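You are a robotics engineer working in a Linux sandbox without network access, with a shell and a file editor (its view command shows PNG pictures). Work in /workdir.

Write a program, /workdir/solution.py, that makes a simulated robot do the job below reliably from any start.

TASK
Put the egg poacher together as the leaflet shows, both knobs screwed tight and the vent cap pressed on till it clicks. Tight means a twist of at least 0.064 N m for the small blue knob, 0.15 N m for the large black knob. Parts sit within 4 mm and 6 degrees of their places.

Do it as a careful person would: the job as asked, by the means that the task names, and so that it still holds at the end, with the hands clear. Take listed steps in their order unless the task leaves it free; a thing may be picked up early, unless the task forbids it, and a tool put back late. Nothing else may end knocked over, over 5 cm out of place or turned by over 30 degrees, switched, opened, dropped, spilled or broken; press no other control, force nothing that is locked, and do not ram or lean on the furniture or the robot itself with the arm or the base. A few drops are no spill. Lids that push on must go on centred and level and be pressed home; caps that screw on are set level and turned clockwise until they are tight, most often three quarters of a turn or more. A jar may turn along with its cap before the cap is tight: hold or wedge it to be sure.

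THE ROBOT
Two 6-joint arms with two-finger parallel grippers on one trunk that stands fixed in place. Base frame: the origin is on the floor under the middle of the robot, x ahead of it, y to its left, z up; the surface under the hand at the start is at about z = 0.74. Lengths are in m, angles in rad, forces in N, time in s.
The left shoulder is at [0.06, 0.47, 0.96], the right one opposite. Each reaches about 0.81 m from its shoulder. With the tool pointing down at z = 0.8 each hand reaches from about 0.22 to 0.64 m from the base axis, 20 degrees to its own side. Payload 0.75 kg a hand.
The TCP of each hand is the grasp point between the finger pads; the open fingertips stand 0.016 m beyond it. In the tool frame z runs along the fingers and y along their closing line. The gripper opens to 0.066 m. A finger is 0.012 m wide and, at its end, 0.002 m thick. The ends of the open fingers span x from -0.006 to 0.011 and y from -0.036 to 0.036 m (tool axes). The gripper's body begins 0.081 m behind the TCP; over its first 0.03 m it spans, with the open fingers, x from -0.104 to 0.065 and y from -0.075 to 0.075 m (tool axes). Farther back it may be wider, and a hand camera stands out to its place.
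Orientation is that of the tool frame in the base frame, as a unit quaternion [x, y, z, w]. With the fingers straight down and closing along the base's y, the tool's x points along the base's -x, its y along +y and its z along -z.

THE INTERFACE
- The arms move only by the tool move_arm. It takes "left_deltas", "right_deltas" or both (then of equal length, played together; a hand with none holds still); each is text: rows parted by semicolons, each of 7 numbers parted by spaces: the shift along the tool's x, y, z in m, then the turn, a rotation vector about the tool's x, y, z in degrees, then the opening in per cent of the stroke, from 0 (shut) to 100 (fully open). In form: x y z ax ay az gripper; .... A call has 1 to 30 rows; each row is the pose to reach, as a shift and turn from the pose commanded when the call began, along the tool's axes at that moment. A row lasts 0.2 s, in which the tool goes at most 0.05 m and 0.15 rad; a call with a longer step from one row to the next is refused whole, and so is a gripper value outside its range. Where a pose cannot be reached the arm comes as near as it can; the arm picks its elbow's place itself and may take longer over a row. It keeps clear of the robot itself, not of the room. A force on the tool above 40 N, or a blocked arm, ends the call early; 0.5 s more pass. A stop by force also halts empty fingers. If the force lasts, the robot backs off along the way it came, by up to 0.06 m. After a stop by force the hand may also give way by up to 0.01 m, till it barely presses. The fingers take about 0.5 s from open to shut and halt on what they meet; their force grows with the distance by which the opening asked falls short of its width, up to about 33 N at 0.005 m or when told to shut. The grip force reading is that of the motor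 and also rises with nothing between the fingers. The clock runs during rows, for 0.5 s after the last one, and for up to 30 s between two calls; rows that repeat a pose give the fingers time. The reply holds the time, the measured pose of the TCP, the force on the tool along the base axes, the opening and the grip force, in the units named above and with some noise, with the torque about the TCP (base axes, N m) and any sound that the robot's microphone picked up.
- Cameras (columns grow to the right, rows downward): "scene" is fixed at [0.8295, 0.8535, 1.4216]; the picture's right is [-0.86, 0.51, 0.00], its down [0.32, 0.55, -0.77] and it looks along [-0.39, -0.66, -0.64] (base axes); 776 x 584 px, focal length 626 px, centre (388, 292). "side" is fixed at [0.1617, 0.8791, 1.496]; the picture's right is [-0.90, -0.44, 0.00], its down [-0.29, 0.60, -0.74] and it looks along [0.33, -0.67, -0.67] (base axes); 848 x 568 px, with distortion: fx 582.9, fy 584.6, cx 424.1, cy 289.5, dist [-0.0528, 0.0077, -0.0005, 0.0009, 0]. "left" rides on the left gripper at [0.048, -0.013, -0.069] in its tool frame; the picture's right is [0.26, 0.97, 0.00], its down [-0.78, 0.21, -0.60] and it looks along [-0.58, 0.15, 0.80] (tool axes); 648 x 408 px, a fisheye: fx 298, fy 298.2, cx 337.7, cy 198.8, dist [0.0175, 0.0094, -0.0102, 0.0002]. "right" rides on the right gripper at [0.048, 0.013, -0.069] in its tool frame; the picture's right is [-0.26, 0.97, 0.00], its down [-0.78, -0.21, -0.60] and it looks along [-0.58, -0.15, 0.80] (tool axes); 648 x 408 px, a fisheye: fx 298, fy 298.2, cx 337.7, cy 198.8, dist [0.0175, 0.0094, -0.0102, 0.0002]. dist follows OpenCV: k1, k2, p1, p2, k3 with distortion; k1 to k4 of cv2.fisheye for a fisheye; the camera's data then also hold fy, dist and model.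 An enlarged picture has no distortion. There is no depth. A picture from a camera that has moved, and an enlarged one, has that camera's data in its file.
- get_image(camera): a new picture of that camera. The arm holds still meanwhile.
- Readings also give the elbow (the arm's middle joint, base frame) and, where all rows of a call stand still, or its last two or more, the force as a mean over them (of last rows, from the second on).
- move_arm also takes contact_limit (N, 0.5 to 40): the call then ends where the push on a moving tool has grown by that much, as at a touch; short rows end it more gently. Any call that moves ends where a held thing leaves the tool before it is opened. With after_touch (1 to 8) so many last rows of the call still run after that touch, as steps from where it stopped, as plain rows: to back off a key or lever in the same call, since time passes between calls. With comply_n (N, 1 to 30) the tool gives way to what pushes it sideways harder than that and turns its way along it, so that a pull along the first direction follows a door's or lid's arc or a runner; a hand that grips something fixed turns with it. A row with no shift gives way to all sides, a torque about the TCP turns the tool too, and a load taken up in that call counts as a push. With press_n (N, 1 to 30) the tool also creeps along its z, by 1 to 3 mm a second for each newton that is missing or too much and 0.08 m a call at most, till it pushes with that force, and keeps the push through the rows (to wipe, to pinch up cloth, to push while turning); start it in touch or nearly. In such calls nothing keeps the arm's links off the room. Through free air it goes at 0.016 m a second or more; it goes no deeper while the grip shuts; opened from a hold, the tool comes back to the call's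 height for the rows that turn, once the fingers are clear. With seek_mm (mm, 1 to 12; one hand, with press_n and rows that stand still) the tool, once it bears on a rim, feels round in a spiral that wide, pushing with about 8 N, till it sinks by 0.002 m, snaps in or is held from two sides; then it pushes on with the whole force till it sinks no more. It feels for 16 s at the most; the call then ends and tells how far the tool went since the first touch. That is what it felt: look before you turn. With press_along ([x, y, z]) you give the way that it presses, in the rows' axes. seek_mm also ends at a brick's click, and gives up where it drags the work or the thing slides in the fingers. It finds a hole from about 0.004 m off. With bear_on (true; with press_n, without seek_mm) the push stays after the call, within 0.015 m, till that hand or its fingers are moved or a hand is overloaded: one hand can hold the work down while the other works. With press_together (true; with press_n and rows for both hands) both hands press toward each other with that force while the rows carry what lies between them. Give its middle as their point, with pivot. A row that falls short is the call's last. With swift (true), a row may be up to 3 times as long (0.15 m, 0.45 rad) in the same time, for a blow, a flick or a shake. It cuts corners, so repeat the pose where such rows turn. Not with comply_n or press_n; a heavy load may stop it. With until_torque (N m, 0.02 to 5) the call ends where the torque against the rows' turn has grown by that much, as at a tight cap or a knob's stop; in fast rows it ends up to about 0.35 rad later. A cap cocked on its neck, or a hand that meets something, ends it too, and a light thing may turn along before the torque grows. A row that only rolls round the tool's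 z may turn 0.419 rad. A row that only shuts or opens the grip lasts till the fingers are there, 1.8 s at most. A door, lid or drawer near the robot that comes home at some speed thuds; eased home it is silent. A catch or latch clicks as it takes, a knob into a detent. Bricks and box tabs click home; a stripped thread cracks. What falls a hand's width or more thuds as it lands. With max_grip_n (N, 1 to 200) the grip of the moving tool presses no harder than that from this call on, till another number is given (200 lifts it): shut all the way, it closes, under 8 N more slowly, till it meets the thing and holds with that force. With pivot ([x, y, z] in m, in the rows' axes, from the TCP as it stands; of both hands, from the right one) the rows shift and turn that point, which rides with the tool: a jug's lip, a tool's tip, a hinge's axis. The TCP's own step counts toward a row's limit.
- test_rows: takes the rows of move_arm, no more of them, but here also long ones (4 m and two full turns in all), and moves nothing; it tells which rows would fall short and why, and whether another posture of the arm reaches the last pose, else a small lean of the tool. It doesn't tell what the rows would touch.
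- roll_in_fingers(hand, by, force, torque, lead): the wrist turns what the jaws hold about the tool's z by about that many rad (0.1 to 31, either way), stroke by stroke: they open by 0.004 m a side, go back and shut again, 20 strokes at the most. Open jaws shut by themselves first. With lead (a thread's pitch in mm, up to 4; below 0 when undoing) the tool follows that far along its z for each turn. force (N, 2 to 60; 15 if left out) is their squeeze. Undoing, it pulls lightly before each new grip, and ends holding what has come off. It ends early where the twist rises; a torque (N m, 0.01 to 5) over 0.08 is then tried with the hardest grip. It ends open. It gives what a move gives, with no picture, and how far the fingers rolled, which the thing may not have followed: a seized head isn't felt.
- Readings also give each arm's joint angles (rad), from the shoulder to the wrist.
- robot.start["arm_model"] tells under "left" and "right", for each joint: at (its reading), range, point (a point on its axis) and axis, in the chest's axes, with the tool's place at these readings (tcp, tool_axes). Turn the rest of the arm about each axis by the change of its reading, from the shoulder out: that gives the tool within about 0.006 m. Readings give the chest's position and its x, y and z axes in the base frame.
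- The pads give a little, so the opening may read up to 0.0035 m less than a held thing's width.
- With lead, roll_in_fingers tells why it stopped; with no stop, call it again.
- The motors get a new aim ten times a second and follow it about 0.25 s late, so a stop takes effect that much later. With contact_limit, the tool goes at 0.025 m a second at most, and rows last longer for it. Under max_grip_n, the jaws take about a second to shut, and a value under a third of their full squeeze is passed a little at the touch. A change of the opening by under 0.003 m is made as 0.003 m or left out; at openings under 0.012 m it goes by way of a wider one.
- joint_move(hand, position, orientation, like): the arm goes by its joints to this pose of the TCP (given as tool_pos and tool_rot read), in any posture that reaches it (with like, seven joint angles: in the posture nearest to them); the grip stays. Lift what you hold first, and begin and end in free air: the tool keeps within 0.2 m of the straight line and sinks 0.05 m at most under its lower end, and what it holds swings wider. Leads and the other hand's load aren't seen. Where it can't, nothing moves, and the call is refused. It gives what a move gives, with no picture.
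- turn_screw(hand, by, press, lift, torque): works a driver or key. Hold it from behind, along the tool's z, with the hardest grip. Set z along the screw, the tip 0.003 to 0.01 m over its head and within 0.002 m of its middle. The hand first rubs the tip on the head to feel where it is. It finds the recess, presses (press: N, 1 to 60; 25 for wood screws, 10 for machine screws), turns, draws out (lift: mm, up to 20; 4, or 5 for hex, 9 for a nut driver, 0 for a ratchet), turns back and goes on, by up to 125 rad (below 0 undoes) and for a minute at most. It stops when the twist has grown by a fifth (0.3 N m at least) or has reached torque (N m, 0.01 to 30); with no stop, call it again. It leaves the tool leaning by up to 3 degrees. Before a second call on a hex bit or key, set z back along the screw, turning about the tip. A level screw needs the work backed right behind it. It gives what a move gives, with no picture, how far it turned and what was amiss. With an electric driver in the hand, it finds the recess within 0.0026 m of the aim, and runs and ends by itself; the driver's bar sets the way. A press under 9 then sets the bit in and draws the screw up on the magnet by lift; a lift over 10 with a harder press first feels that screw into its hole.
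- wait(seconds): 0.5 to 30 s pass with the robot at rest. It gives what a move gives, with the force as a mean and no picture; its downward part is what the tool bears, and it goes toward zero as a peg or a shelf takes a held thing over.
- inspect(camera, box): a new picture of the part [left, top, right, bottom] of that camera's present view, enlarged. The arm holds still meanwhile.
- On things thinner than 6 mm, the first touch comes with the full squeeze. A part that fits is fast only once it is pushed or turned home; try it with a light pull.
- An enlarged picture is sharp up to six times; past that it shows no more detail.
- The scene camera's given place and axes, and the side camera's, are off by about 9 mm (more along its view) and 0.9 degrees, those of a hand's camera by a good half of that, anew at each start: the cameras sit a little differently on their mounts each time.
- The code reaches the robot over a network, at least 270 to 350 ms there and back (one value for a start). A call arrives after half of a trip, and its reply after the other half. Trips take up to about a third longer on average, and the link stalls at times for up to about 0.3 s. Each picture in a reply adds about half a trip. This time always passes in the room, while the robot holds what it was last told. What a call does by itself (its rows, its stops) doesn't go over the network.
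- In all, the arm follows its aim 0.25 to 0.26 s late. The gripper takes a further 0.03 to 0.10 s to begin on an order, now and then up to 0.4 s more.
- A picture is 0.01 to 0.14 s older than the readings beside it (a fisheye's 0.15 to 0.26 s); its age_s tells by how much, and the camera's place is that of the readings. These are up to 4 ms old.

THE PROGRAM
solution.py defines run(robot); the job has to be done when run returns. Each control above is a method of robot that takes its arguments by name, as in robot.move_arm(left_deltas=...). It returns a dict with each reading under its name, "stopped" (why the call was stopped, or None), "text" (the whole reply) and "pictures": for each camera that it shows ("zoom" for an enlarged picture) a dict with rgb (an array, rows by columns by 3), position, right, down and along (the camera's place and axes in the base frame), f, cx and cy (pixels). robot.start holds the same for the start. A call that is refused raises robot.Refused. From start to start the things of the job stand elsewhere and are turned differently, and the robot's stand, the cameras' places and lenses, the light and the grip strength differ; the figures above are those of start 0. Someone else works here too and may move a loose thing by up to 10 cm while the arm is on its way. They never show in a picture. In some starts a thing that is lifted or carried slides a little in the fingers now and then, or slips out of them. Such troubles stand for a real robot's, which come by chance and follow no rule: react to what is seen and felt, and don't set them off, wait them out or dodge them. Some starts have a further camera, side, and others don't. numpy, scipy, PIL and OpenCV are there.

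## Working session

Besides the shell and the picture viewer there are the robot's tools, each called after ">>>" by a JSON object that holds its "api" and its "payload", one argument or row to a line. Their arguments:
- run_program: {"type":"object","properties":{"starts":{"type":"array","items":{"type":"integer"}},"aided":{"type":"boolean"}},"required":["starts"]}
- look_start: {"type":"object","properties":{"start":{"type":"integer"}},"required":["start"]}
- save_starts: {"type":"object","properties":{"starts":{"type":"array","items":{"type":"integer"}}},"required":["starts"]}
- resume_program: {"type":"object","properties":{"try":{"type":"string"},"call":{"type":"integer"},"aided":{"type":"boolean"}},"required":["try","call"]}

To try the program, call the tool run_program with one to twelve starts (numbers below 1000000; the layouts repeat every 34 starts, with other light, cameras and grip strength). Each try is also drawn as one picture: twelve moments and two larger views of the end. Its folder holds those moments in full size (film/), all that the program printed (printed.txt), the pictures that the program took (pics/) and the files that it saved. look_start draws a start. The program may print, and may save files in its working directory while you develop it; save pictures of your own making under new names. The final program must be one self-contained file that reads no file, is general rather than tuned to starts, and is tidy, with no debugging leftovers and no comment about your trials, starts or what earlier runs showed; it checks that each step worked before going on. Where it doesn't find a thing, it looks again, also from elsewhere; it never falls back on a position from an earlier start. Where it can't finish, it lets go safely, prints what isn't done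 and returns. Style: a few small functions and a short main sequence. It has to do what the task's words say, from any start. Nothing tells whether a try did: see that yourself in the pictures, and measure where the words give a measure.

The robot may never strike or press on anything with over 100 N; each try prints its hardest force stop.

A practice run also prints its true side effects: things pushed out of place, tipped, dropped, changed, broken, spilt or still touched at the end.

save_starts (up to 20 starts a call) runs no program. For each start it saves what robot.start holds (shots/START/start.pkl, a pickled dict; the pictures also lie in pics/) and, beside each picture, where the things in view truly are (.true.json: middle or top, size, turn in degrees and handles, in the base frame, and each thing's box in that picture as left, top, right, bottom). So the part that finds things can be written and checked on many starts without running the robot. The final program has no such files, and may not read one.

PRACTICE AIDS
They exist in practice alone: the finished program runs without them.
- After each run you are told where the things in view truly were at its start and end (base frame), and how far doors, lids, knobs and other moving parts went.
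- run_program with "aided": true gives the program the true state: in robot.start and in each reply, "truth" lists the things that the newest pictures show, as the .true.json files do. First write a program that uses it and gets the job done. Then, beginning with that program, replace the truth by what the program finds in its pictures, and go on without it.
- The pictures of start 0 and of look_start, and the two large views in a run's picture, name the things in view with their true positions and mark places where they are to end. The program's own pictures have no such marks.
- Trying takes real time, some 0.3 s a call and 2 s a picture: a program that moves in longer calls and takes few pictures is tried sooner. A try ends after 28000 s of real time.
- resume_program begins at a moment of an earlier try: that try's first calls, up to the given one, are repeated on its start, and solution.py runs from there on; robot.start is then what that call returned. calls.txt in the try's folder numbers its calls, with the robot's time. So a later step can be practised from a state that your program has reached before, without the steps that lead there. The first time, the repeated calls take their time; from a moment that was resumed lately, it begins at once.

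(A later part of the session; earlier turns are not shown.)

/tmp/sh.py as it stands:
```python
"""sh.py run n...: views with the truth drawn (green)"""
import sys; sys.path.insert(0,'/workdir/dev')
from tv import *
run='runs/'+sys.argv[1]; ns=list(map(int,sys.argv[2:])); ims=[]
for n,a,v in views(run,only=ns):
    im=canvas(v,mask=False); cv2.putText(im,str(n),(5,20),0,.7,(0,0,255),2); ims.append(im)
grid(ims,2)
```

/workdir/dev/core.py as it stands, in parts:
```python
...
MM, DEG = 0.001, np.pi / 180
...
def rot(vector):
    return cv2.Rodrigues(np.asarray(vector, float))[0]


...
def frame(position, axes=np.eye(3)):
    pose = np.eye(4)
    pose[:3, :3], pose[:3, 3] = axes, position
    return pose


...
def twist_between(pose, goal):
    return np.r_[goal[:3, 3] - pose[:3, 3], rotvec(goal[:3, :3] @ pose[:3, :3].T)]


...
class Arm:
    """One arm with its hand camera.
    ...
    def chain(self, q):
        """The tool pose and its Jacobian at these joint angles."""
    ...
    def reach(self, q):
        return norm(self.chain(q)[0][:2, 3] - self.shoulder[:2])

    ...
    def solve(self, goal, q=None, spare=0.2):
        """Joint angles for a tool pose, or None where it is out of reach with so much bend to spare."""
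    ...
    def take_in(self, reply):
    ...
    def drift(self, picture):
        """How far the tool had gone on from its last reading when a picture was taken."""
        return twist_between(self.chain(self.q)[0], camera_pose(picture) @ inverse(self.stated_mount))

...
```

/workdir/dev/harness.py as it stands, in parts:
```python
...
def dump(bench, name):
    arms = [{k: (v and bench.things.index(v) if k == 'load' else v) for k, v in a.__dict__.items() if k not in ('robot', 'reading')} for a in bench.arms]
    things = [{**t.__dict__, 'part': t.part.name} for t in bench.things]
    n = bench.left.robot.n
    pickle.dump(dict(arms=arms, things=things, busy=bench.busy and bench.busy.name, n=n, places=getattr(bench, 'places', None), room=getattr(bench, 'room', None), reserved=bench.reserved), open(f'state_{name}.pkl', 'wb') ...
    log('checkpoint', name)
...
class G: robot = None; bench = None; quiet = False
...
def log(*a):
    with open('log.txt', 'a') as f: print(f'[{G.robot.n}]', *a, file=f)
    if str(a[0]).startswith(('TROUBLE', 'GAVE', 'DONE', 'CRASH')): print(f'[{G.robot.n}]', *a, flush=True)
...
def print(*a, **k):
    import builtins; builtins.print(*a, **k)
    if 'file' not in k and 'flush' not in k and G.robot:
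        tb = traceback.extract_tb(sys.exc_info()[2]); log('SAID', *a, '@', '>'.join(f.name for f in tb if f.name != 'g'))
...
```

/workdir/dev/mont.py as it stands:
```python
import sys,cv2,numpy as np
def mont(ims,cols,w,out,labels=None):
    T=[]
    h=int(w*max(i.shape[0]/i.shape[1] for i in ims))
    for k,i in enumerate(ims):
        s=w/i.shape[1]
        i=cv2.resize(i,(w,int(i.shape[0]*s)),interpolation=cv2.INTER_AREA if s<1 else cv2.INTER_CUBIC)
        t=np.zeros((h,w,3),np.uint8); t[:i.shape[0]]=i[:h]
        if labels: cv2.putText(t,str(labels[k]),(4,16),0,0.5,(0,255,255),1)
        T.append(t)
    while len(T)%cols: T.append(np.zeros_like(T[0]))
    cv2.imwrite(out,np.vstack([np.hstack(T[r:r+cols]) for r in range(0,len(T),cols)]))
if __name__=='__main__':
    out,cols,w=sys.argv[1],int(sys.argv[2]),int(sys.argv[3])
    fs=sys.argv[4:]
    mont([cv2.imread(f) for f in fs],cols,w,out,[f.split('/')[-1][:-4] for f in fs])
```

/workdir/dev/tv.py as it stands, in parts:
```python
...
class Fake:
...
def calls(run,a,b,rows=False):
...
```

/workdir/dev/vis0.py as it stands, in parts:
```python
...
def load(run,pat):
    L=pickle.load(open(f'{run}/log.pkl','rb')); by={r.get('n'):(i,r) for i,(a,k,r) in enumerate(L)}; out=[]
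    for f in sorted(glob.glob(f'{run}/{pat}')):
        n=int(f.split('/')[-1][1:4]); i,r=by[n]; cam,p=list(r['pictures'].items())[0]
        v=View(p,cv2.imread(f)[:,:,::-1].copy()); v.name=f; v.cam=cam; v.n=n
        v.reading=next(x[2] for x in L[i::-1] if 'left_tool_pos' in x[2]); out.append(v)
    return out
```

```bash
cd /workdir; export OMP_NUM_THREADS=1; python3 /tmp/sh.py 026_start269 305 326 334 336; python3 - <<'EOF'
import sys; sys.path.insert(0,'/workdir/dev')
from tv import *
calls('026_start269',300,313); print(); calls('026_start269',321,341)
EOF
grep -h "sight l\|sight r" runs/026_start269/log.txt | head -30 | cut -c1-120
```

```text
301 l 20 rows to [ 9.5 -2.2 67.9] [  0.   0. 180.] 100 pos [650.8 153.1  51.7] q 0.50 0.97 1.04 -0.07 0.50 -2.07 F [ 3 -1  3]  swift
303 l 4 rows to [ 19.6  32.7 -30.1] [-4.  3. -1.] 100 pos [653.1 149.7  62.9] q 0.51 0.95 1.04 -0.09 0.49 -2.04 F [-1  0 -4]  
304 l 3 rows to [-11.7 -22.7  42.5] [ 3. -2.  0.] 36 pos [668.1 143.7  44.4] q 0.50 1.06 0.89 -0.07 0.54 -2.06 F [-12   7   3]  
306 l 4 rows to [-3.2  1.7 13.3] [-0. -0. -0.] 36 pos [675.  139.3  33.1] q 0.50 1.12 0.80 -0.07 0.57 -2.05 F [-13   9   3]  
307 l 4 rows to [0.1 0.8 9.5] [0. 0. 1.] 36 pos [680.2 135.2  26. ] q 0.50 1.17 0.73 -0.07 0.59 -2.06 F [-14   8   3]  
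308 l 4 rows to [ 2.6 -1.8  1.4] [-0.  0. -1.] 36 pos [681.9 134.6  27.3] q 0.50 1.17 0.73 -0.07 0.57 -2.06 F [-2  1  3]  
309 l 4 rows to [-0.6 -2.1  0.1] [ 1. -0. -0.] 36 pos [680.2 136.1  23.3] q 0.50 1.18 0.73 -0.07 0.58 -2.05 F [2 0 2]  
310 l 4 rows to [ 19.3  29.6 -28.4] [-3.  2.  1.] 36 pos [684.  135.3  36.9] q 0.50 1.16 0.73 -0.07 0.58 -2.07 F [12 -7 -4]  
311 l 1 rows to [0. 0. 0.] [0. 0. 0.] 0 pos [683.5 135.2  36.9] q 0.50 1.16 0.73 -0.06 0.58 -2.07 F [ 4 -3 -4]  
312 l 2 rows to [-20.8 -28.4  23.1] [ 3. -2.  0.] 0 pos [680.2 137.   25.5] q 0.50 1.17 0.73 -0.06 0.59 -2.08 F [-15   8   3]  
313 l 1 rows to [0. 0. 0.] [0. 0. 0.] 17 pos [679.6 136.3  25. ] q 0.50 1.17 0.73 -0.05 0.59 -2.08 F [-5  2  0]  

321 l 11 rows to [-12.1 -25.6  -8.5] [-14.  -2.  35.] 100 pos [620.8 146.7 122.1] q 0.53 0.73 1.29 -0.07 0.40 -1.79 F [ 2 -1  3]  swift
323 l 18 rows to [ 5.6 -9.9 69.7] [  -0.   -1. -180.] 100 pos [655.3 135.8  58.4] q 0.52 0.97 1.05 -0.04 0.41 1.30 F [-10   7   2]  swift
325 l 3 rows to [ 1.  -0.2 20.1] [-0.  0. -0.] 36 pos [668.1 128.   43.4] q 0.52 1.07 0.91 -0.02 0.45 1.29 F [-12   6   3]  
327 l 4 rows to [-0.5 -1.3 14.2] [ 0. -0. -1.] 36 pos [678.  123.6  33.7] q 0.52 1.14 0.81 -0.03 0.48 1.32 F [-14   8   2]  
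328 l 4 rows to [ 2.4 -2.8  9.6] [ 3. -1.  1.] 36 pos [684.  118.2  29.2] q 0.52 1.16 0.81 -0.04 0.40 1.32 F [-7  4  4]  
329 l 4 rows to [0.9 2.3 1.9] [-0. -0.  0.] 36 pos [684.5 116.7  28.6] q 0.52 1.16 0.81 -0.03 0.38 1.30 F [ 1 -1  2]  
330 l 4 rows to [-2.3  4.   0.7] [-1.  0. -0.] 36 pos [683.4 119.2  24.9] q 0.52 1.16 0.81 -0.04 0.39 1.32 F [-7  4  2]  
331 l 4 rows to [ -8.9 -39.3 -23.7] [ 4. -1.  0.] 36 pos [686.3 117.2  35.5] q 0.52 1.15 0.81 -0.04 0.38 1.31 F [ 7 -4 -4]  
332 l 1 rows to [0. 0. 0.] [0. 0. 0.] 0 pos [690.3 113.7  53.8] q 0.52 1.13 0.81 -0.04 0.38 1.32 F [ 1 -1  0]  
333 l 3 rows to [ -9.9 -29.2 -25.6] [ 1. -0. -0.] 0 pos [690.9 113.4  79.2] q 0.52 1.08 0.82 -0.04 0.41 1.32 F [13 -8 -5]  
335 l 20 rows to [  48.5  199.3 -158. ] [-31.   1.   3.] 0 pos [486.4 241.8  75.5] q 0.57 0.47 1.85 -0.41 0.47 1.70 F [-6  4 22]  
337 l 4 rows to [13.  16.  25.2] [-1.  1.  1.] 0 pos [492.1 239.9  76.4] q 0.56 0.47 1.85 -0.46 0.44 1.74 F [-3  2  4] STOP 
338 l 3 rows to [22.2 33.6 27.7] [-6.  3.  2.] 0 pos [487.5 243.6  71.6] q 0.56 0.47 1.85 -0.41 0.46 1.67 F [-4  8 28]  
340 l 4 rows to [11.7 12.8 21.6] [-1.  0. -0.] 0 pos [489.5 244.1  70.9] q 0.56 0.48 1.86 -0.43 0.44 1.70 F [0 1 3] STOP 
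341 l 2 rows to [29.4 36.6 29.7] [-7.  2.  2.] 0 pos [485.4 242.   71.3] q 0.56 0.47 1.85 -0.41 0.46 1.68 F [-2  9 35]  swift
[32]  sight l blue knob slack 30 True m 0.77 s 1.00 err [ 9.2 -1.8  0.1] 
[34]  sight l blue knob slack 5 True m 0.67 s 1.00 err [ 9.2 -1.7  0.1] 
[36]  sight l blue knob slack 2 True m 0.70 s 1.00 err [ 9.1 -1.5 -0.2] 
[53]  sight r pan slack 30 True m 0.89 s 0.81 err [-4.  -0.6 -0.3] yaw -0 votes 1.40
[59]  sight r pan slack 60 True m 0.89 s 0.78 err [-3.9 -0.7 -1. ] yaw -0 votes 0.62
[62]  sight l pan slack 6 True m 0.91 s 0.77 err [ 9.  -2.3 -0.1] yaw -0 votes 1.11
[64]  sight l pan slack 6 True m 0.95 s 0.76 err [ 9.3 -1.2 -0.4] yaw -1 votes 1.58
[66]  sight l carrier slack 30 True m 0.78 s 0.75 err [10.3 -2.2  0.1] yaw -1 votes 4.34
[68]  sight l carrier slack 5 True m 0.61 s 0.62 err [10.3 -3.   0.4] yaw -0 votes 5.76
[71]  sight l carrier slack 2 True m 0.61 s 0.50 err [10.  -3.   0.5] yaw -0 votes 6.80
[96]  sight l carrier slack 3 True m 0.64 s 0.75 err [ 9.  -2.6 -1.3] yaw -0 votes 1.46
[96]  sight l pan slack 3 True m 0.65 s 0.12 err [ 9.6 -1.7  0. ] yaw -1 votes 0.02
[98]  sight l blue knob slack 30 True m 0.72 s 1.00 err [ 9.3 -2.8  0.3] 
[100]  sight l blue knob slack 5 True m 0.74 s 1.00 err [ 9.2 -2.7  0.4] 
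[102]  sight l blue knob slack 2 True m 0.64 s 1.00 err [ 9.3 -3.1  0.4] 
[112]  sight l pan slack 3 True m 0.89 s 0.40 err [10.1 -1.5 -0.3] yaw -1 votes 0.02
[112]  sight l carrier slack 2 True m 0.58 s 0.48 err [ 9.8 -2.7 -0.5] yaw -0 votes 3.06
[115]  sight l pan slack 3 True m 0.87 s 0.39 err [10.  -1.9 -0.1] yaw -1 votes 0.02
[115]  sight l carrier slack 2 True m 0.59 s 0.47 err [ 9.6 -2.9 -0.4] yaw -0 votes 4.53
[128]  sight l pan slack 3 True m 0.64 s 0.38 err [10.7 -2.   0. ] yaw -1 votes 0.02
[128]  sight l carrier slack 2 True m 0.58 s 0.43 err [ 9.5 -2.7  0. ] yaw 0 votes 5.66
[130]  sight l pan slack 3 True m 0.62 s 0.38 err [10.9 -2.  -0.1] yaw -1 votes 0.02
[130]  sight l carrier slack 2 True m 0.54 s 0.43 err [ 9.9 -2.7 -0.1] yaw 0 votes 6.89
[136]  sight l pan slack 3 True m 0.82 s 0.49 err [10.1 -1.8  0.1] yaw -1 votes 0.02
[136]  sight l carrier slack 2 True m 0.64 s 0.59 err [10.3 -2.7 -0.3] yaw 0 votes 2.25
[189]  sight l pan slack 6 True m 0.92 s 0.77 err [ 9.4 -3.7 -0.3] yaw -1 votes 0.36
[189]  sight l pan slack 3 True m 0.94 s 0.76 err [ 9.5 -3.7 -0.3] yaw -1 votes 0.70
[189]  sight l carrier slack 2 True m 0.66 s 0.92 err [10.3 -3.2 -2. ] yaw 0 votes 2.94
[191]  sight l pan slack 6 True m 0.92 s 0.75 err [ 9.7 -3.4  0.2] yaw -0 votes 1.17
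[191]  sight l pan slack 3 True m 0.92 s 0.75 err [ 9.7 -3.4  0.2] yaw -0 votes 1.64
```

View /tmp/o.png

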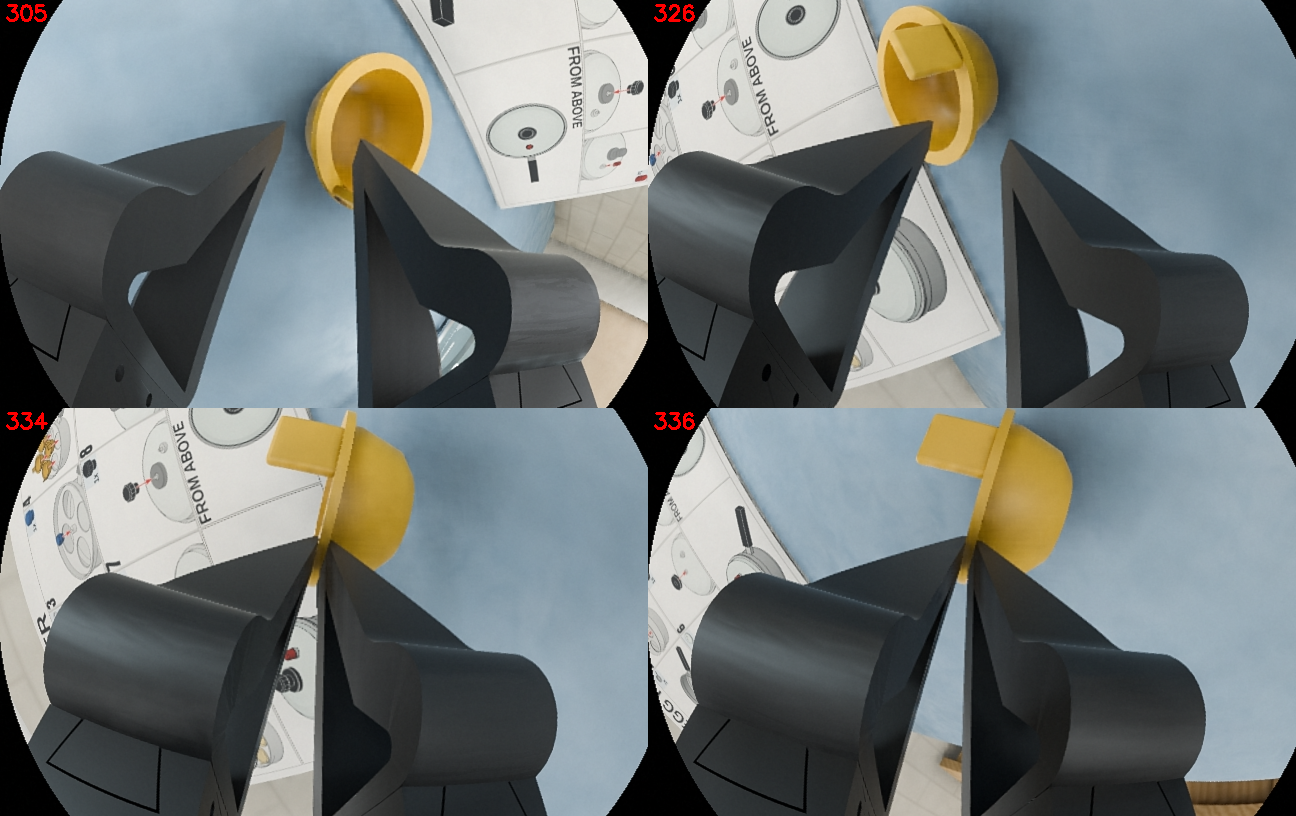

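```bash
cd /workdir; export OMP_NUM_THREADS=1; cat > /tmp/cmd.py <<'EOF'
"""reconstruct the joint commands of a run"""
import sys; sys.path.insert(0,'/workdir/dev')
from tv import *
def commands(run):
    L=pickle.load(open(run+'/log.pkl','rb')); r=Fake(0); r.start={**L[0][2],'pictures':{h:{**L[0][2]['pictures'][h],'rgb':r.start['pictures'][h]['rgb']} for h in('left','right')}}
    Arm.calibrate_mount=lambda *a:None
    A={h:Arm(r,h) for h in('left','right')}; out=[]
    for name,k,rep in L[1:]:
        if name=='move_arm':
            h='left' if 'left_deltas' in k else 'right'; a=A[h]; R=np.array([x.split() for x in k[h+'_deltas'].split(';')],float)
            origin=a.chain(a.command)[0]; c=a.command.copy(); c0=c.copy(); q0=a.q.copy()
            for row in R[np.unique(np.r_[np.arange(0,len(R),2),len(R)-1])]:
                goal=origin@frame(row[:3],rot(row[3:6]*DEG))
                for _ in range(12):
                    p,J=a.chain(c); m=twist_between(p,goal)
                    if abs(m).max()<1e-7: break
                    c=c+np.linalg.solve(J.T@J+1e-9*np.eye(6),J.T@m)
            a.command=c; a.take_in(rep)
            out.append(dict(n=rep['n'],h=h,rows=len(R),op=R[-1,6],c0=c0,c=c,q0=q0,q=a.q.copy(),reach=a.reach(a.q),z=a.chain(a.q)[0][2,3],z0=a.chain(q0)[0][2,3],stop=rep['stopped'],w=float(rep[h+'_opening']),F=np.array(rep[h+'_force']),t=rep['time_s']))
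        if name=='get_image' and k['camera'] in A:
            a=A[k['camera']]; d=a.drift(rep['pictures'][a.name]); 
            if out and out[-1]['h']==a.name: out[-1]['late']=np.linalg.solve(a.chain(a.q)[1],d)
    return out
if __name__=='__main__':
    for run in sorted(glob.glob('runs/02[256]_start*'))[int(sys.argv[1])::2]:
        pickle.dump(commands(run),open('/tmp/cmd_'+run[5:]+'.pkl','wb'))
EOF
(python3 /tmp/cmd.py 0 & python3 /tmp/cmd.py 1; wait); cat > /tmp/cmd2.py <<'EOF'
import pickle,glob,numpy as np
np.set_printoptions(precision=1,suppress=True,linewidth=200)
for f in sorted(glob.glob('/tmp/cmd_02[26]*.pkl')):
    C=pickle.load(open(f,'rb')); s=f[9:-4].replace('_start','/')
    for h in('left','right'):
        X=[c for c in C if c['h']==h and not c['stop'] and c['rows']>=3 and 2e-3<abs(c['q'][1]-c['q0'][1]) and c['w']>.02 and c['op']>30]
        sg=np.array([np.sign(c['q'][1]-c['q0'][1]) for c in X]); lag=np.array([c['c'][1]-c['q'][1] for c in X]); r=np.array([c['reach'] for c in X]); ok=np.array([np.sign(c['c'][1]-c['c0'][1]) for c in X])==sg
        lag=(lag+.04*r)/r*1000
        up,dn=lag[ok&(sg<0)],lag[ok&(sg>0)]
        print(s,h[0],'play %.0f mid %.0f (%.0f/%.0f)'%(np.percentile(dn,60)-np.percentile(up,40),(np.percentile(dn,60)+np.percentile(up,40))/2,*[np.subtract(*np.percentile(x,(75,25))) for x in (up,dn)]),end=' | ')
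    print()
EOF
python3 /tmp/cmd2.py
```

```text
022/170 l play 118 mid 5 (24/49) | 022/170 r play 74 mid 1 (42/39) | 
022/171 l play 83 mid 1 (24/16) | 022/171 r play 86 mid 9 (15/19) | 
022/172 l play 105 mid 6 (33/41) | 022/172 r play 81 mid -8 (26/30) | 
022/174 l play 96 mid -5 (16/22) | 022/174 r play 75 mid 5 (19/17) | 
022/175 l play 113 mid 3 (25/32) | 022/175 r play 98 mid -12 (33/26) | 
022/180 l play 91 mid -6 (14/34) | 022/180 r play 88 mid 3 (25/26) | 
022/181 l play 107 mid 4 (19/49) | 022/181 r play 80 mid 7 (73/16) | 
022/183 l play 98 mid 5 (26/25) | 022/183 r play 91 mid -11 (47/40) | 
022/186 l play 95 mid -4 (96/9) | 022/186 r play 89 mid -14 (25/23) | 
022/191 l play 94 mid -3 (55/33) | 022/191 r play 92 mid -13 (22/23) | 
022/193 l play 86 mid 11 (76/26) | 022/193 r play 74 mid -13 (28/27) | 
022/202 l play 179 mid 40 (130/156) | 022/202 r play 80 mid 1 (25/23) | 
026/241 l play 90 mid 0 (10/10) | 026/241 r play 97 mid -3 (21/15) | 
026/245 l play 89 mid 5 (28/14) | 026/245 r play 75 mid -0 (19/13) | 
026/247 l play 119 mid 50 (1804/1724) | 026/247 r play 103 mid 4 (21/19) | 
026/250 l play 87 mid -4 (17/9) | 026/250 r play 91 mid -16 (102/27) | 
026/253 l play 99 mid 1 (39/31) | 026/253 r play 93 mid -10 (33/14) | 
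026/255 l play 94 mid 5 (67/64) | 026/255 r play 91 mid -11 (11/16) | 
026/258 l play 119 mid 30 (61/69) | 026/258 r play 86 mid -2 (12/12) | 
026/260 l play 85 mid -14 (15/9) | 026/260 r play 92 mid -5 (13/4) | 
026/264 l play 86 mid -9 (20/9) | 026/264 r play 77 mid -7 (29/40) | 
026/265 l play 91 mid -16 (17/10) | 026/265 r play 93 mid -12 (11/12) | 
026/268 l play 88 mid -8 (16/17) | 026/268 r play 81 mid -3 (14/17) | 
026/269 l play 105 mid 2 (77/27) | 026/269 r play 97 mid -9 (91/19) | 
```

```bash
cd /workdir; cat > /tmp/cmd3.py <<'EOF'
import pickle,sys,numpy as np
C=pickle.load(open(f'/tmp/cmd_{sys.argv[1]}.pkl','rb'))
f=lambda x:' '.join('%4.0f'%(1000*v) for v in x)
for c in C:
    if int(sys.argv[2])<=c['n']<=int(sys.argv[3]): print(c['n'],c['h'][0],'%2d'%c['rows'],'op%3.0f'%c['op'],'dc',f((c['c']-c['c0'])[:5]),'| dq',f((c['q']-c['q0'])[:5]),'| lag',f((c['c']-c['q'])[:5]),'| z %.0f r %.2f'%(c['z']*1000-740,c['reach']),'late %s'%f(c['late'][1:3]) if 'late' in c else '')
EOF
python3 /tmp/cmd3.py 026_start269 295 336; python3 - <<'EOF'
import pickle,glob,numpy as np
# z steps of the trims that precede a closing of the grip, and the motion during the closing
bad=0;tot=0
for f in sorted(glob.glob('/tmp/cmd_02*.pkl')):
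    C=pickle.load(open(f,'rb'))
    for i,c in enumerate(C):
        if c['rows']==1 and c['op']==0 and C[i-1]['op']>0 and C[i-1]['rows']==4:
            j=i-1
            while C[j-1]['rows']==4 and C[j-1]['op']==C[i-1]['op'] and i-j<6: j-=1
            zs=np.array([x['z'] for x in C[j:i+1]])*1000-740; tot+=1
            if np.diff(zs).max()>5: bad+=1; print(f[9:-4],c['n'],'r %.2f'%c['reach'],zs.round(),'w %.0f'%(c['w']*1000))
print(bad,tot)
EOF
```

```text
295 l  3 op100 dc   -1  -88  -53    7  125 | dq   -1  -99  -96    7  142 | lag   -1  -37   41    1  -17 | z 221 r 0.57 late    7  -34
299 l 19 op100 dc -543 -227  985  -79 -1373 | dq -543 -277 1046  -82 -1392 | lag    0   13  -20    4    2 | z 110 r 0.63 late    2   -2
301 l 20 op100 dc   15  236 -260  -19   24 | dq   10  234 -249  -21   15 | lag    5   15  -31    7   12 | z 52 r 0.67 late    2   -5
303 l  4 op100 dc    5  -63   -5  -18  -15 | dq    6  -15    0  -26   -8 | lag    4  -33  -36   15    5 | z 63 r 0.67 
304 l  3 op 36 dc   -6  150 -152   13   56 | dq   -4  107 -154   16   54 | lag    2   10  -34   11    7 | z 44 r 0.69 late    3   -9
306 l  4 op 36 dc    5   63  -91    1   27 | dq    1   62  -87    3   24 | lag    6   12  -39   10   10 | z 33 r 0.70 
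307 l  4 op 36 dc    0   55  -87    0   33 | dq    1   49  -74    6   21 | lag    5   17  -52    4   22 | z 26 r 0.70 
308 l  4 op 36 dc   -5   -0    8    1  -17 | dq   -0   -1    2   -4  -15 | lag    1   17  -46    9   20 | z 27 r 0.71 
309 l  4 op 36 dc   -1    0    0   -0   10 | dq   -1    4    0   -0    9 | lag    0   13  -46    9   21 | z 23 r 0.70 
310 l  4 op 36 dc   -0  -62   -0   -0    1 | dq   -1  -20    2   -2   -2 | lag    1  -28  -48   11   25 | z 37 r 0.71 
311 l  1 op  0 dc    0    0    0    0    0 | dq   -1    0   -2    9    6 | lag    2  -29  -46    2   19 | z 37 r 0.71 
312 l  2 op  0 dc    1   49   14   10   -4 | dq   -1   16   -1    5    8 | lag    4    5  -30    7    7 | z 26 r 0.70 
313 l  1 op 17 dc    0    0    0    0    0 | dq    0    1   -0    7    0 | lag    4    4  -30   -0    7 | z 25 r 0.70 
314 l  6 op 17 dc   -0 -165 -230   10  402 | dq    1 -183 -173    2  372 | lag    3   22  -87    8   37 | z 182 r 0.70 
315 l 13 op100 dc   31 -117  393   -0  -97 | dq   29 -112  337    5  -68 | lag    5   17  -31    2    8 | z 129 r 0.65 late   -2    5
317 l 13 op100 dc   28   87 -149   -4   63 | dq   30   93 -155   -7   63 | lag    3   11  -24    5    8 | z 122 r 0.67 late    3   -6
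319 l 18 op100 dc  -56   -4    2    1    2 | dq  -54   -9    5    2    5 | lag    1   15  -28    4    5 | z 125 r 0.67 late    0    1
321 l 11 op100 dc   26 -235  559  -14 -571 | dq   24 -227  542  -21 -565 | lag    3    6  -11   11   -1 | z 122 r 0.65 late    1   -3
323 l 18 op100 dc  -18  241 -259   38    5 | dq  -15  238 -239   32    5 | lag    0    9  -32   17   -1 | z 58 r 0.68 late    2   -4
325 l  3 op 36 dc    1   90 -131    1   47 | dq   -1   92 -135   15   44 | lag    2    6  -29    4    3 | z 43 r 0.70 late    3   -7
327 l  4 op 36 dc    0   72 -111   -3   36 | dq   -0   70 -106   -7   30 | lag    3    8  -33    8    9 | z 34 r 0.71 
328 l  4 op 36 dc    4   25   -0   -0  -87 | dq    3   22   -0   -8  -80 | lag    4   11  -33   16    3 | z 29 r 0.72 
329 l  4 op 36 dc    0    5   -0   -3   -4 | dq    0    3    2   10  -16 | lag    4   13  -35    3   15 | z 29 r 0.72 
330 l  4 op 36 dc   -5    2   -0    0   10 | dq   -0    2    4  -17    5 | lag   -0   13  -39   20   19 | z 25 r 0.72 
331 l  4 op 36 dc    5  -60    0   -7  -11 | dq    0  -13   -2    1   -3 | lag    5  -34  -37   12   11 | z 36 r 0.72 
332 l  1 op  0 dc    0    0    0    0    0 | dq    1  -24   -1    0   -5 | lag    4  -10  -36   12   17 | z 54 r 0.72 
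333 l  3 op  0 dc   -0  -75   24   -2   27 | dq    0  -47    9   -0   31 | lag    3  -38  -22   10   13 | z 79 r 0.72 late    2   -5
335 l 20 op  0 dc   48 -531 1048 -374   44 | dq   48 -612 1033 -370   61 | lag    3   43   -7    6   -4 | z 76 r 0.48 late    1   -3
022_start170 294 r 0.62 [64. 56. 50. 53. 62. 63.] w 3
022_start171 308 r 0.62 [65. 56. 57. 48. 57. 58.] w 3
022_start172 489 r 0.57 [138. 137. 144. 140. 141.] w 35
022_start172 543 r 0.69 [33. 26. 32. 21. 27. 29.] w 17
022_start174 496 r 0.56 [135. 141. 141.] w 34
022_start174 512 r 0.56 [136. 143. 139. 139.] w 34
022_start175 352 r 0.68 [62. 52. 47. 50. 64. 67.] w 0
022_start175 614 r 0.65 [29. 22. 19. 27. 18. 18.] w 17
022_start180 160 r 0.49 [81. 87. 84. 84.] w 23
022_start180 306 r 0.49 [61. 50. 56. 53. 52. 51.] w 3
022_start180 339 r 0.66 [43. 34. 30. 45. 34. 33.] w 8
022_start181 303 r 0.63 [64. 52. 64. 62. 57. 56.] w 3
022_start181 343 r 0.69 [62. 55. 52. 61. 52. 48.] w 3
022_start181 514 r 0.56 [145. 145. 138. 143. 145.] w 34
022_start181 578 r 0.56 [139. 138. 145. 141. 140.] w 34
022_start183 138 r 0.57 [77. 83. 84.] w 22
022_start183 166 r 0.57 [84. 79. 86. 79. 79.] w 22
022_start183 183 r 0.57 [78. 84. 82. 82.] w 22
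022_start193 84 r 0.65 [34. 24. 24. 31. 24. 24.] w 15
022_start193 246 r 0.56 [81. 86. 87.] w 22
022_start193 256 r 0.56 [83. 92. 84. 85. 87.] w 22
022_start193 417 r 0.65 [66. 55. 71. 57. 58. 61.] w 3
022_start193 523 r 0.65 [43. 29. 27. 39. 27. 27.] w 35
022_start193 641 r 0.55 [143. 139. 145. 140. 140.] w 34
022_start202 298 r 0.64 [60. 49. 47. 57. 49. 49.] w 3
022_start202 385 r 0.61 [71. 57. 51. 61. 52. 51.] w 3
022_start202 568 r 0.57 [137. 135. 143. 136. 135.] w 34
025_start186 332 r 0.58 [60. 50. 55. 52. 52.] w 3
025_start186 384 r 0.71 [38. 31. 42. 32. 31.] w 7
025_start186 596 r 0.56 [140. 138. 139. 144. 145.] w 34
025_start186 633 r 0.69 [30. 24. 24. 19. 27. 28.] w 17
025_start191 421 r 0.67 [47. 36. 48. 39. 30. 35.] w 7
025_start191 622 r 0.68 [38. 31. 28. 34. 26. 26.] w 34
025_start206 50 r 0.53 [31. 19. 24. 19. 27. 28.] w 22
025_start206 663 r 0.57 [107.  87.  95.  91.  88.  88.] w 6
025_start207 767 r 0.66 [70. 59. 48. 70. 59. 59.] w 3
026_start245 366 r 0.72 [42. 32. 42. 27. 42. 49.] w 7
026_start245 388 r 0.71 [40. 37. 32. 37. 30. 30.] w 7
026_start245 647 r 0.55 [137. 144. 137. 144. 144.] w 34
026_start247 356 r 0.62 [60. 49. 65. 52. 52. 52.] w 3
026_start250 255 r 0.55 [63. 54. 51. 56. 54. 54.] w 3
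026_start253 387 r 0.65 [63. 51. 59. 53. 48. 47.] w 3
026_start255 288 r 0.66 [61. 51. 59. 48. 57. 58.] w 3
026_start255 452 r 0.65 [38. 27. 34. 29. 27.] w 34
026_start258 266 r 0.61 [65. 53. 50. 47. 56. 57.] w 3
026_start258 307 r 0.68 [39. 30. 29. 42. 32. 31.] w 7
026_start264 667 r 0.64 [33. 26. 27. 18. 26. 27.] w 17
026_start268 228 r 0.55 [80. 86. 83. 83.] w 22
026_start268 236 r 0.55 [79. 85. 86.] w 22
026_start268 264 r 0.55 [79. 86. 87.] w 22
026_start268 376 r 0.62 [64. 52. 51. 59. 52. 51.] w 3
026_start268 921 r 0.67 [25. 15. 24. 14. 20. 20.] w 17
026_start269 311 r 0.71 [33. 26. 27. 23. 37. 37.] w 0
026_start269 332 r 0.72 [34. 29. 29. 25. 36. 54.] w 2
54 515
```

```bash
cd /workdir; cat > /tmp/cmd4.py <<'EOF'
import pickle,glob,numpy as np
np.set_printoptions(precision=1,suppress=True,linewidth=200)
R=[]
for f in sorted(glob.glob('/tmp/cmd_02*.pkl')):
    C=pickle.load(open(f,'rb'))
    for a,b in zip(C,C[1:]):
        if a['h']==b['h'] and b['rows']==4 and a['rows']>=3 and b['op']==a['op'] and b['n']==a['n']+1 and not a['stop'] and not b['stop']:
            da,db=a['q'][1]-a['q0'][1],b['q'][1]-b['q0'][1]; dc=b['c'][1]-b['c0'][1]
            if abs(dc)>.025 and abs(da)>.0015 and np.sign(da)!=np.sign(dc) and abs(db)<.05: R.append((f[9:-4],a['h'],b['reach'],np.sign(dc),abs(dc-db)*1000,db*np.sign(dc)*1000,b['op']>0,b['q'][1],b['q'][2],abs(b['q'][2]-b['q0'][2])*1000))
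X=np.array([r[2:] for r in R],float); print(len(X))
for s,name in((-1,'up'),(1,'down')):
  for empty in(1,0):
    for lo,hi in((.3,.45),(.45,.52),(.52,.58),(.58,.63),(.63,.68),(.68,.8)):
        m=(X[:,1]==s)&(X[:,0]>lo)&(X[:,0]<=hi)&(X[:,4]==empty)
        if m.sum()>2: print(name,'empty' if empty else 'load ',lo,hi,'n',m.sum(),'model %.0f'%(82*X[m,0].mean()),'play',np.percentile(X[m,2],(10,25,50,75,90)),'moved',np.percentile(X[m,3],(10,50,90)))
import collections; G=collections.defaultdict(list)
for r in R: G[r[:2]].append(r[4]/r[2])
print(' '.join('%.0f±%.0f'%(np.median(v),np.subtract(*np.percentile(v,(75,25)))/1.35) for k,v in G.items() if len(v)>5))
EOF
python3 /tmp/cmd4.py
```

```text
1214
up empty 0.3 0.45 n 31 model 31 play [29.1 29.8 32.1 34.5 37.8] moved [-0.3  0.4  3. ]
up empty 0.45 0.52 n 57 model 41 play [34.5 36.8 40.  41.2 42.8] moved [ 0.6  3.7 12.5]
up empty 0.52 0.58 n 106 model 46 play [35.2 39.  42.3 45.5 48.5] moved [ 0.7  6.6 16.9]
up empty 0.58 0.63 n 18 model 50 play [36.8 39.5 44.  47.7 52.4] moved [ 0.3 12.5 18.4]
up empty 0.63 0.68 n 18 model 54 play [35.4 42.3 47.  48.8 51.1] moved [ 4.  10.2 20.8]
up empty 0.68 0.8 n 14 model 57 play [39.2 42.  47.3 50.6 53.6] moved [ 7.4 14.5 24.6]
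up load  0.3 0.45 n 34 model 35 play [31.2 33.2 35.9 36.7 38.9] moved [-0.2  1.4  6. ]
up load  0.45 0.52 n 137 model 42 play [37.1 38.9 41.5 43.4 45. ] moved [0.2 2.7 8.1]
up load  0.52 0.58 n 197 model 45 play [37.1 40.5 43.9 46.8 48.7] moved [ 0.1  4.7 12.2]
up load  0.58 0.63 n 76 model 49 play [29.7 35.3 40.2 45.9 49.6] moved [ 1.6 11.5 21.4]
down empty 0.3 0.45 n 4 model 35 play [32.9 33.6 34.2 35.2 36.4] moved [0.6 3.  4.7]
down empty 0.45 0.52 n 39 model 41 play [35.5 38.  40.5 42.5 44.2] moved [ 0.2  5.3 11.1]
down empty 0.52 0.58 n 97 model 46 play [36.8 39.4 43.3 46.3 50.2] moved [ 0.4  7.1 15.2]
down empty 0.58 0.63 n 18 model 50 play [39.2 44.8 47.  50.8 55. ] moved [ 5.1 12.4 18.5]
down empty 0.63 0.68 n 21 model 54 play [39.  41.3 48.4 51.2 56.2] moved [ 4.2 12.6 23. ]
down empty 0.68 0.8 n 6 model 57 play [44.  46.  51.8 53.8 54.6] moved [12.2 12.8 18.6]
down load  0.3 0.45 n 16 model 35 play [32.3 32.8 34.9 36.7 37.9] moved [ 1.1  6.4 12.6]
down load  0.45 0.52 n 91 model 41 play [36.3 38.6 41.9 44.7 47.4] moved [-0.2  5.3 10.3]
down load  0.52 0.58 n 152 model 45 play [39.  41.8 44.4 47.2 50.5] moved [ 0.1  5.2 12.5]
down load  0.58 0.63 n 78 model 49 play [27.3 34.9 43.3 47.6 51.8] moved [ 0.9  9.  25.5]
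75±16 78±10 79±8 84±8 74±9 82±7 83±8 78±9 83±5 82±8 77±8 81±6 83±6 82±9 74±11 79±4 79±6 76±12 74±14 74±12 84±8 82±7 83±5 78±9 75±10 82±6 84±5 80±7 78±4 84±8 84±4 80±6 77±18 82±7 85±6 77±5 79±6 77±9 81±6 81±10 75±8 76±6 79±9 77±8 83±6
```

```bash
cd /workdir; awk '/DROPPED/{n++} n>=1' runs/026_start260/log.txt | sed 's/  */ /g' | head -75 | cut -c1-200
```

```text
[103] DROPPED blue knob 2.0 t 208
[103] SAID Trying again, as it was dropped on purpose. @ persist>assemble>install>set_in>offer
[103] FELL blue knob [333.7 33.1 800.5] err [ 8.7 1.1 -7. ]
[104] bear 2 err [ 9.3 2.2 17.8]
[105] released err [ 8.8 2.7 15. ]
[108] sight l blue knob slack 130 True m 0.59 s 1.00 err [13.2 -2.2 -6.1] 
[110] sight l blue knob slack 130 True m 0.70 s 1.00 err [13.5 0.1 -6.6] 
[112] sight l blue knob slack 130 True m 0.67 s 1.00 err [10.9 -2.3 -6.5] 
[112] POSTURE blue knob True level 63 tilt 0 head 0 middle [336.4 30.5 813.6] TRUE [(array([325., 32., 818.]), 0)]
[112] sight l blue knob slack 3 True m 0.65 s 1.00 err [12.7 -1.7 -4. ] 
[112] sight l blue knob slack 3 True m 0.71 s 1.00 err [12.9 -0.1 -4.7] 
[112] sight l blue knob slack 3 True m 0.68 s 1.00 err [11.3 -1.7 -4.4] 
[112] RECOVERED blue knob level 63 err [11.3 -1.7 -4.4]
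[114] sight l pan slack 6 True m 0.90 s 0.82 err [12.1 -0.8 -0.6] yaw -0 votes 0.42
[116] sight l blue knob slack 6 True m 0.72 s 1.00 err [12.6 -1.4 -4.3] 
[118] sight l blue knob slack 5 True m 0.67 s 1.00 err [12.8 -1.1 -3.4] 
[120] sight l blue knob slack 2 True m 0.64 s 1.00 err [12.8 -1.4 -3.1] 
[125] load l blue knob open 22.5 m 0.45/0.57/0.56/0.58 s 0.67 change [ 0.2 -0.1 -2.1 0. -0. -0. ] err [12.3 -0.6 -1.6]
[125] PICKED left blue knob lean 0
[128] load l blue knob open 22.5 m 0.55/0.56/0.57/0.60 s 0.65 change [ 0.1 -0.1 0.3 0. -0. -0. ] err [11.4 -1. -2. ]
[128] sight l pan slack 3 True m 0.89 s 0.43 err [14.3 -1.1 3.5] yaw -0 votes 0.42
[128] sight l carrier slack 2 False m 0.07 s 0.51 err [ 12.1 1.2 -27.9] yaw 19 votes 1.32
[133] load l blue knob open 22.5 m 0.59/0.60/0.61/0.58 s 0.65 change [-0. -0.1 -0.1 0. -0. -0. ] err [11.9 0.3 -2.2] TILT 4
[133] sight l pan slack 3 True m 0.57 s 0.42 err [13.7 -0.5 -0.2] yaw -0 votes 0.42
[133] sight l carrier slack 2 False m 0.05 s 0.51 err [ 9.6 2.8 -15.9] yaw 19 TILT 4 votes 1.32
[137] OFFERED blue knob believed [ 0.9 -2. 19.6] TRUE off seat [-1. 1. 6.2] tilt 5
[139] descended bel [ 0.6 -1.7 19.1] TRUE off seat [-1. 2. 6.2] tilt 5 F [-6. 5. 19.] op 22.7
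[140] bear 4 bel [ 0.5 -1.8 19. ] TRUE off seat [-1. 2. 6.2] tilt 6 F [-7. 10. 16.] op 22.7
[141] stir 0.0035 bel [-1.5 -0.8 15.5] TRUE off seat [-3. 2. 6.2] tilt 10 F [-3. 4. 13.] op 23.0
[142] bear 4 bel [-1.4 -0.8 15.4] TRUE off seat [-3. 2. 6.2] tilt 10 F [-7. 12. 16.] op 23.0
[143] bear 4 bel [-1.4 -0.9 15.4] TRUE off seat [-3. 2. 6.2] tilt 10 F [-7. 10. 17.] op 23.0
[144] stir 0.006 bel [ 1.3 -4.4 15. ] TRUE off seat [-2. 2. 6.2] tilt 10 F [-2. 0. 8.] op 23.0
[145] bear 4 bel [ 1.4 -4.6 15. ] TRUE off seat [-2. 2. 6.2] tilt 10 F [-8. 11. 15.] op 23.0
[145] MISSED [ 1.4 -4.6] bel [ 1.4 -4.6 15. ] TRUE off seat [-2. 2. 6.2] tilt 10 F [-8. 11. 15.] op 23.0
[147] load l blue knob open 23.0 m 0.47/0.48/0.47/0.46 s 0.73 change [-0.6 -0. -0.6 0. -0. -0. ] err [11. 0.3 -3.3] TILT 9
[147] sight l pan slack 3 True m 0.21 s 0.40 err [17. -2.2 1.6] yaw -1 votes 0.42
[147] sight l carrier slack 2 False m 0.05 s 0.50 err [ 15.4 -3.1 -17.9] yaw 17 TILT 9 votes 1.29
[152] load l blue knob open 23.0 m 0.48/0.53/0.53/0.22 s 0.73 change [ 0.3 -0.1 -1. 0. -0. 0. ] err [11.4 0.2 -1.6] TILT 9
[152] sight l pan slack 3 True m 0.68 s 0.42 err [11.3 -0.7 -1.2] yaw -1 votes 0.42
[152] sight l carrier slack 2 False m 0.03 s 0.50 err [ 3.7 5.5 -15.9] yaw 18 TILT 9 votes 1.32
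[156] OFFERED blue knob believed [ 2.3 -0.4 19. ] TRUE off seat [-3. 2. 6.2] tilt 10
[158] descended bel [ 2.1 -0.4 19. ] TRUE off seat [-3. 2. 6.2] tilt 10 F [-0. 5. 17.] op 23.0
[159] bear 4 bel [ 2.1 -0.5 19. ] TRUE off seat [-3. 2. 6.2] tilt 10 F [-3. 5. 14.] op 23.0
[160] stir 0.0035 bel [-0.4 0.1 16. ] TRUE off seat [-2. 3. 6.2] tilt 10 F [ 4. -5. 12.] op 22.8
[161] bear 4 bel [-0.5 0.1 16. ] TRUE off seat [-2. 3. 6.2] tilt 10 F [ 2. -1. 12.] op 22.8
[162] bear 4 bel [-0.5 0.1 16. ] TRUE off seat [-2. 3. 6.2] tilt 10 F [ 2. -2. 13.] op 22.8
[163] stir 0.006 bel [-0.2 -3.2 15.6] TRUE off seat [-3. 3. 6.2] tilt 10 F [ 2. -3. 9.] op 22.7
[164] bear 4 bel [-0.2 -3.3 15.7] TRUE off seat [-3. 3. 6.2] tilt 9 F [-4. 8. 10.] op 22.7
[164] MISSED [-0.2 -3.3] bel [-0.2 -3.3 15.7] TRUE off seat [-3. 3. 6.2] tilt 9 F [-4. 8. 10.] op 22.7
[166] load l blue knob open 22.7 m 0.53/0.54/0.53/0.62 s 0.71 change [-0.2 0. -0.3 0. -0. 0. ] err [11.5 0.4 -2.9] TILT 8
[166] sight l pan slack 3 True m 0.22 s 0.40 err [17.9 -2.5 3.1] yaw -2 votes 0.42
[166] sight l carrier slack 2 False m 0.09 s 0.52 err [ 17.9 -2.5 -22.9] yaw 17 TILT 8 votes 1.29
[171] load l blue knob open 22.7 m 0.55/0.58/0.57/0.51 s 0.71 change [-0. 0.1 -0.2 0. -0. 0. ] err [11.7 0.6 -2.1] TILT 9
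[171] sight l pan slack 3 True m 0.52 s 0.42 err [13.2 0.6 -0.6] yaw -2 votes 0.42
[171] sight l carrier slack 2 False m 0.05 s 0.49 err [ 4.2 8.6 -16.9] yaw 17 TILT 9 votes 1.29
[175] OFFERED blue knob believed [ 1.9 -0.7 19.3] TRUE off seat [-2. 3. 6.2] tilt 10
[177] descended bel [ 1.6 -0.6 19.1] TRUE off seat [-3. 3. 6.2] tilt 11 F [-6. 11. 18.] op 22.8
[178] bear 4 bel [ 1.5 -0.6 19.1] TRUE off seat [-3. 3. 6.2] tilt 11 F [-4. 6. 15.] op 22.8
[179] stir 0.0035 bel [-1.4 0.9 15.9] TRUE off seat [-3. 3. 6.2] tilt 14 F [-2. 4. 13.] op 22.7
[180] bear 4 bel [-1.5 0.9 15.9] TRUE off seat [-3. 3. 6.2] tilt 14 F [ 0. 2. 17.] op 22.7
[181] bear 4 bel [-1.4 0.9 15.9] TRUE off seat [-3. 3. 6.2] tilt 14 F [-0. 2. 17.] op 22.7
[182] stir 0.006 bel [ 0.4 -3.2 14.8] TRUE off seat [-3. 3. 6.2] tilt 13 F [ 1. -2. 11.] op 22.3
[183] bear 4 bel [ 0.5 -3.3 14.7] TRUE off seat [-3. 3. 5.2] tilt 13 F [-2. 6. 15.] op 22.3
[183] MISSED [ 0.5 -3.3] bel [ 0.5 -3.3 14.7] TRUE off seat [-3. 3. 5.2] tilt 13 F [-2. 6. 15.] op 22.3
[183] SAID Trying again, as the blue knob doesn't go in. @ persist>assemble>install>set_in
[185] ! stopped in row 9 (left hand): the force on the tool passed its limit at 50 N (the readings are from after the stop); the commanded pose is now the measured one
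[185] SAID Trying again, as the left arm was stopped: stopped in row 9 (left hand): the force on the tool passed its limit at 50 N (the readings are from after the stop); the commanded pose is now the
[186] ! stopped in row 10 (left hand): the force on the tool passed its limit at 45 N (the readings are from after the stop); the commanded pose is now the measured one
[186] SAID Trying again, as the left arm was stopped: stopped in row 10 (left hand): the force on the tool passed its limit at 45 N (the readings are from after the stop); the commanded pose is now th
[187] ! stopped in row 10 (left hand): the force on the tool passed its limit at 44 N (the readings are from after the stop); the commanded pose is now the measured one
[187] SAID Trying again, as the left arm was stopped: stopped in row 10 (left hand): the force on the tool passed its limit at 44 N (the readings are from after the stop); the commanded pose is now th
[188] ! stopped in row 3 (left hand): the force on the tool passed its limit at 44 N (the readings are from after the stop); the commanded pose is now the measured one
[188] SAID Trying again, as the left arm was stopped: stopped in row 3 (left hand): the force on the tool passed its limit at 44 N (the readings are from after the stop); the commanded pose is now the
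[189] ! stopped in row 10 (left hand): the force on the tool passed its limit at 40 N (the readings are from after the stop); the commanded pose is now the measured one
[189] SAID Trying again, as the left arm was stopped: stopped in row 10 (left hand): the force on the tool passed its limit at 40 N (the readings are from after the stop); the commanded pose is now th
```

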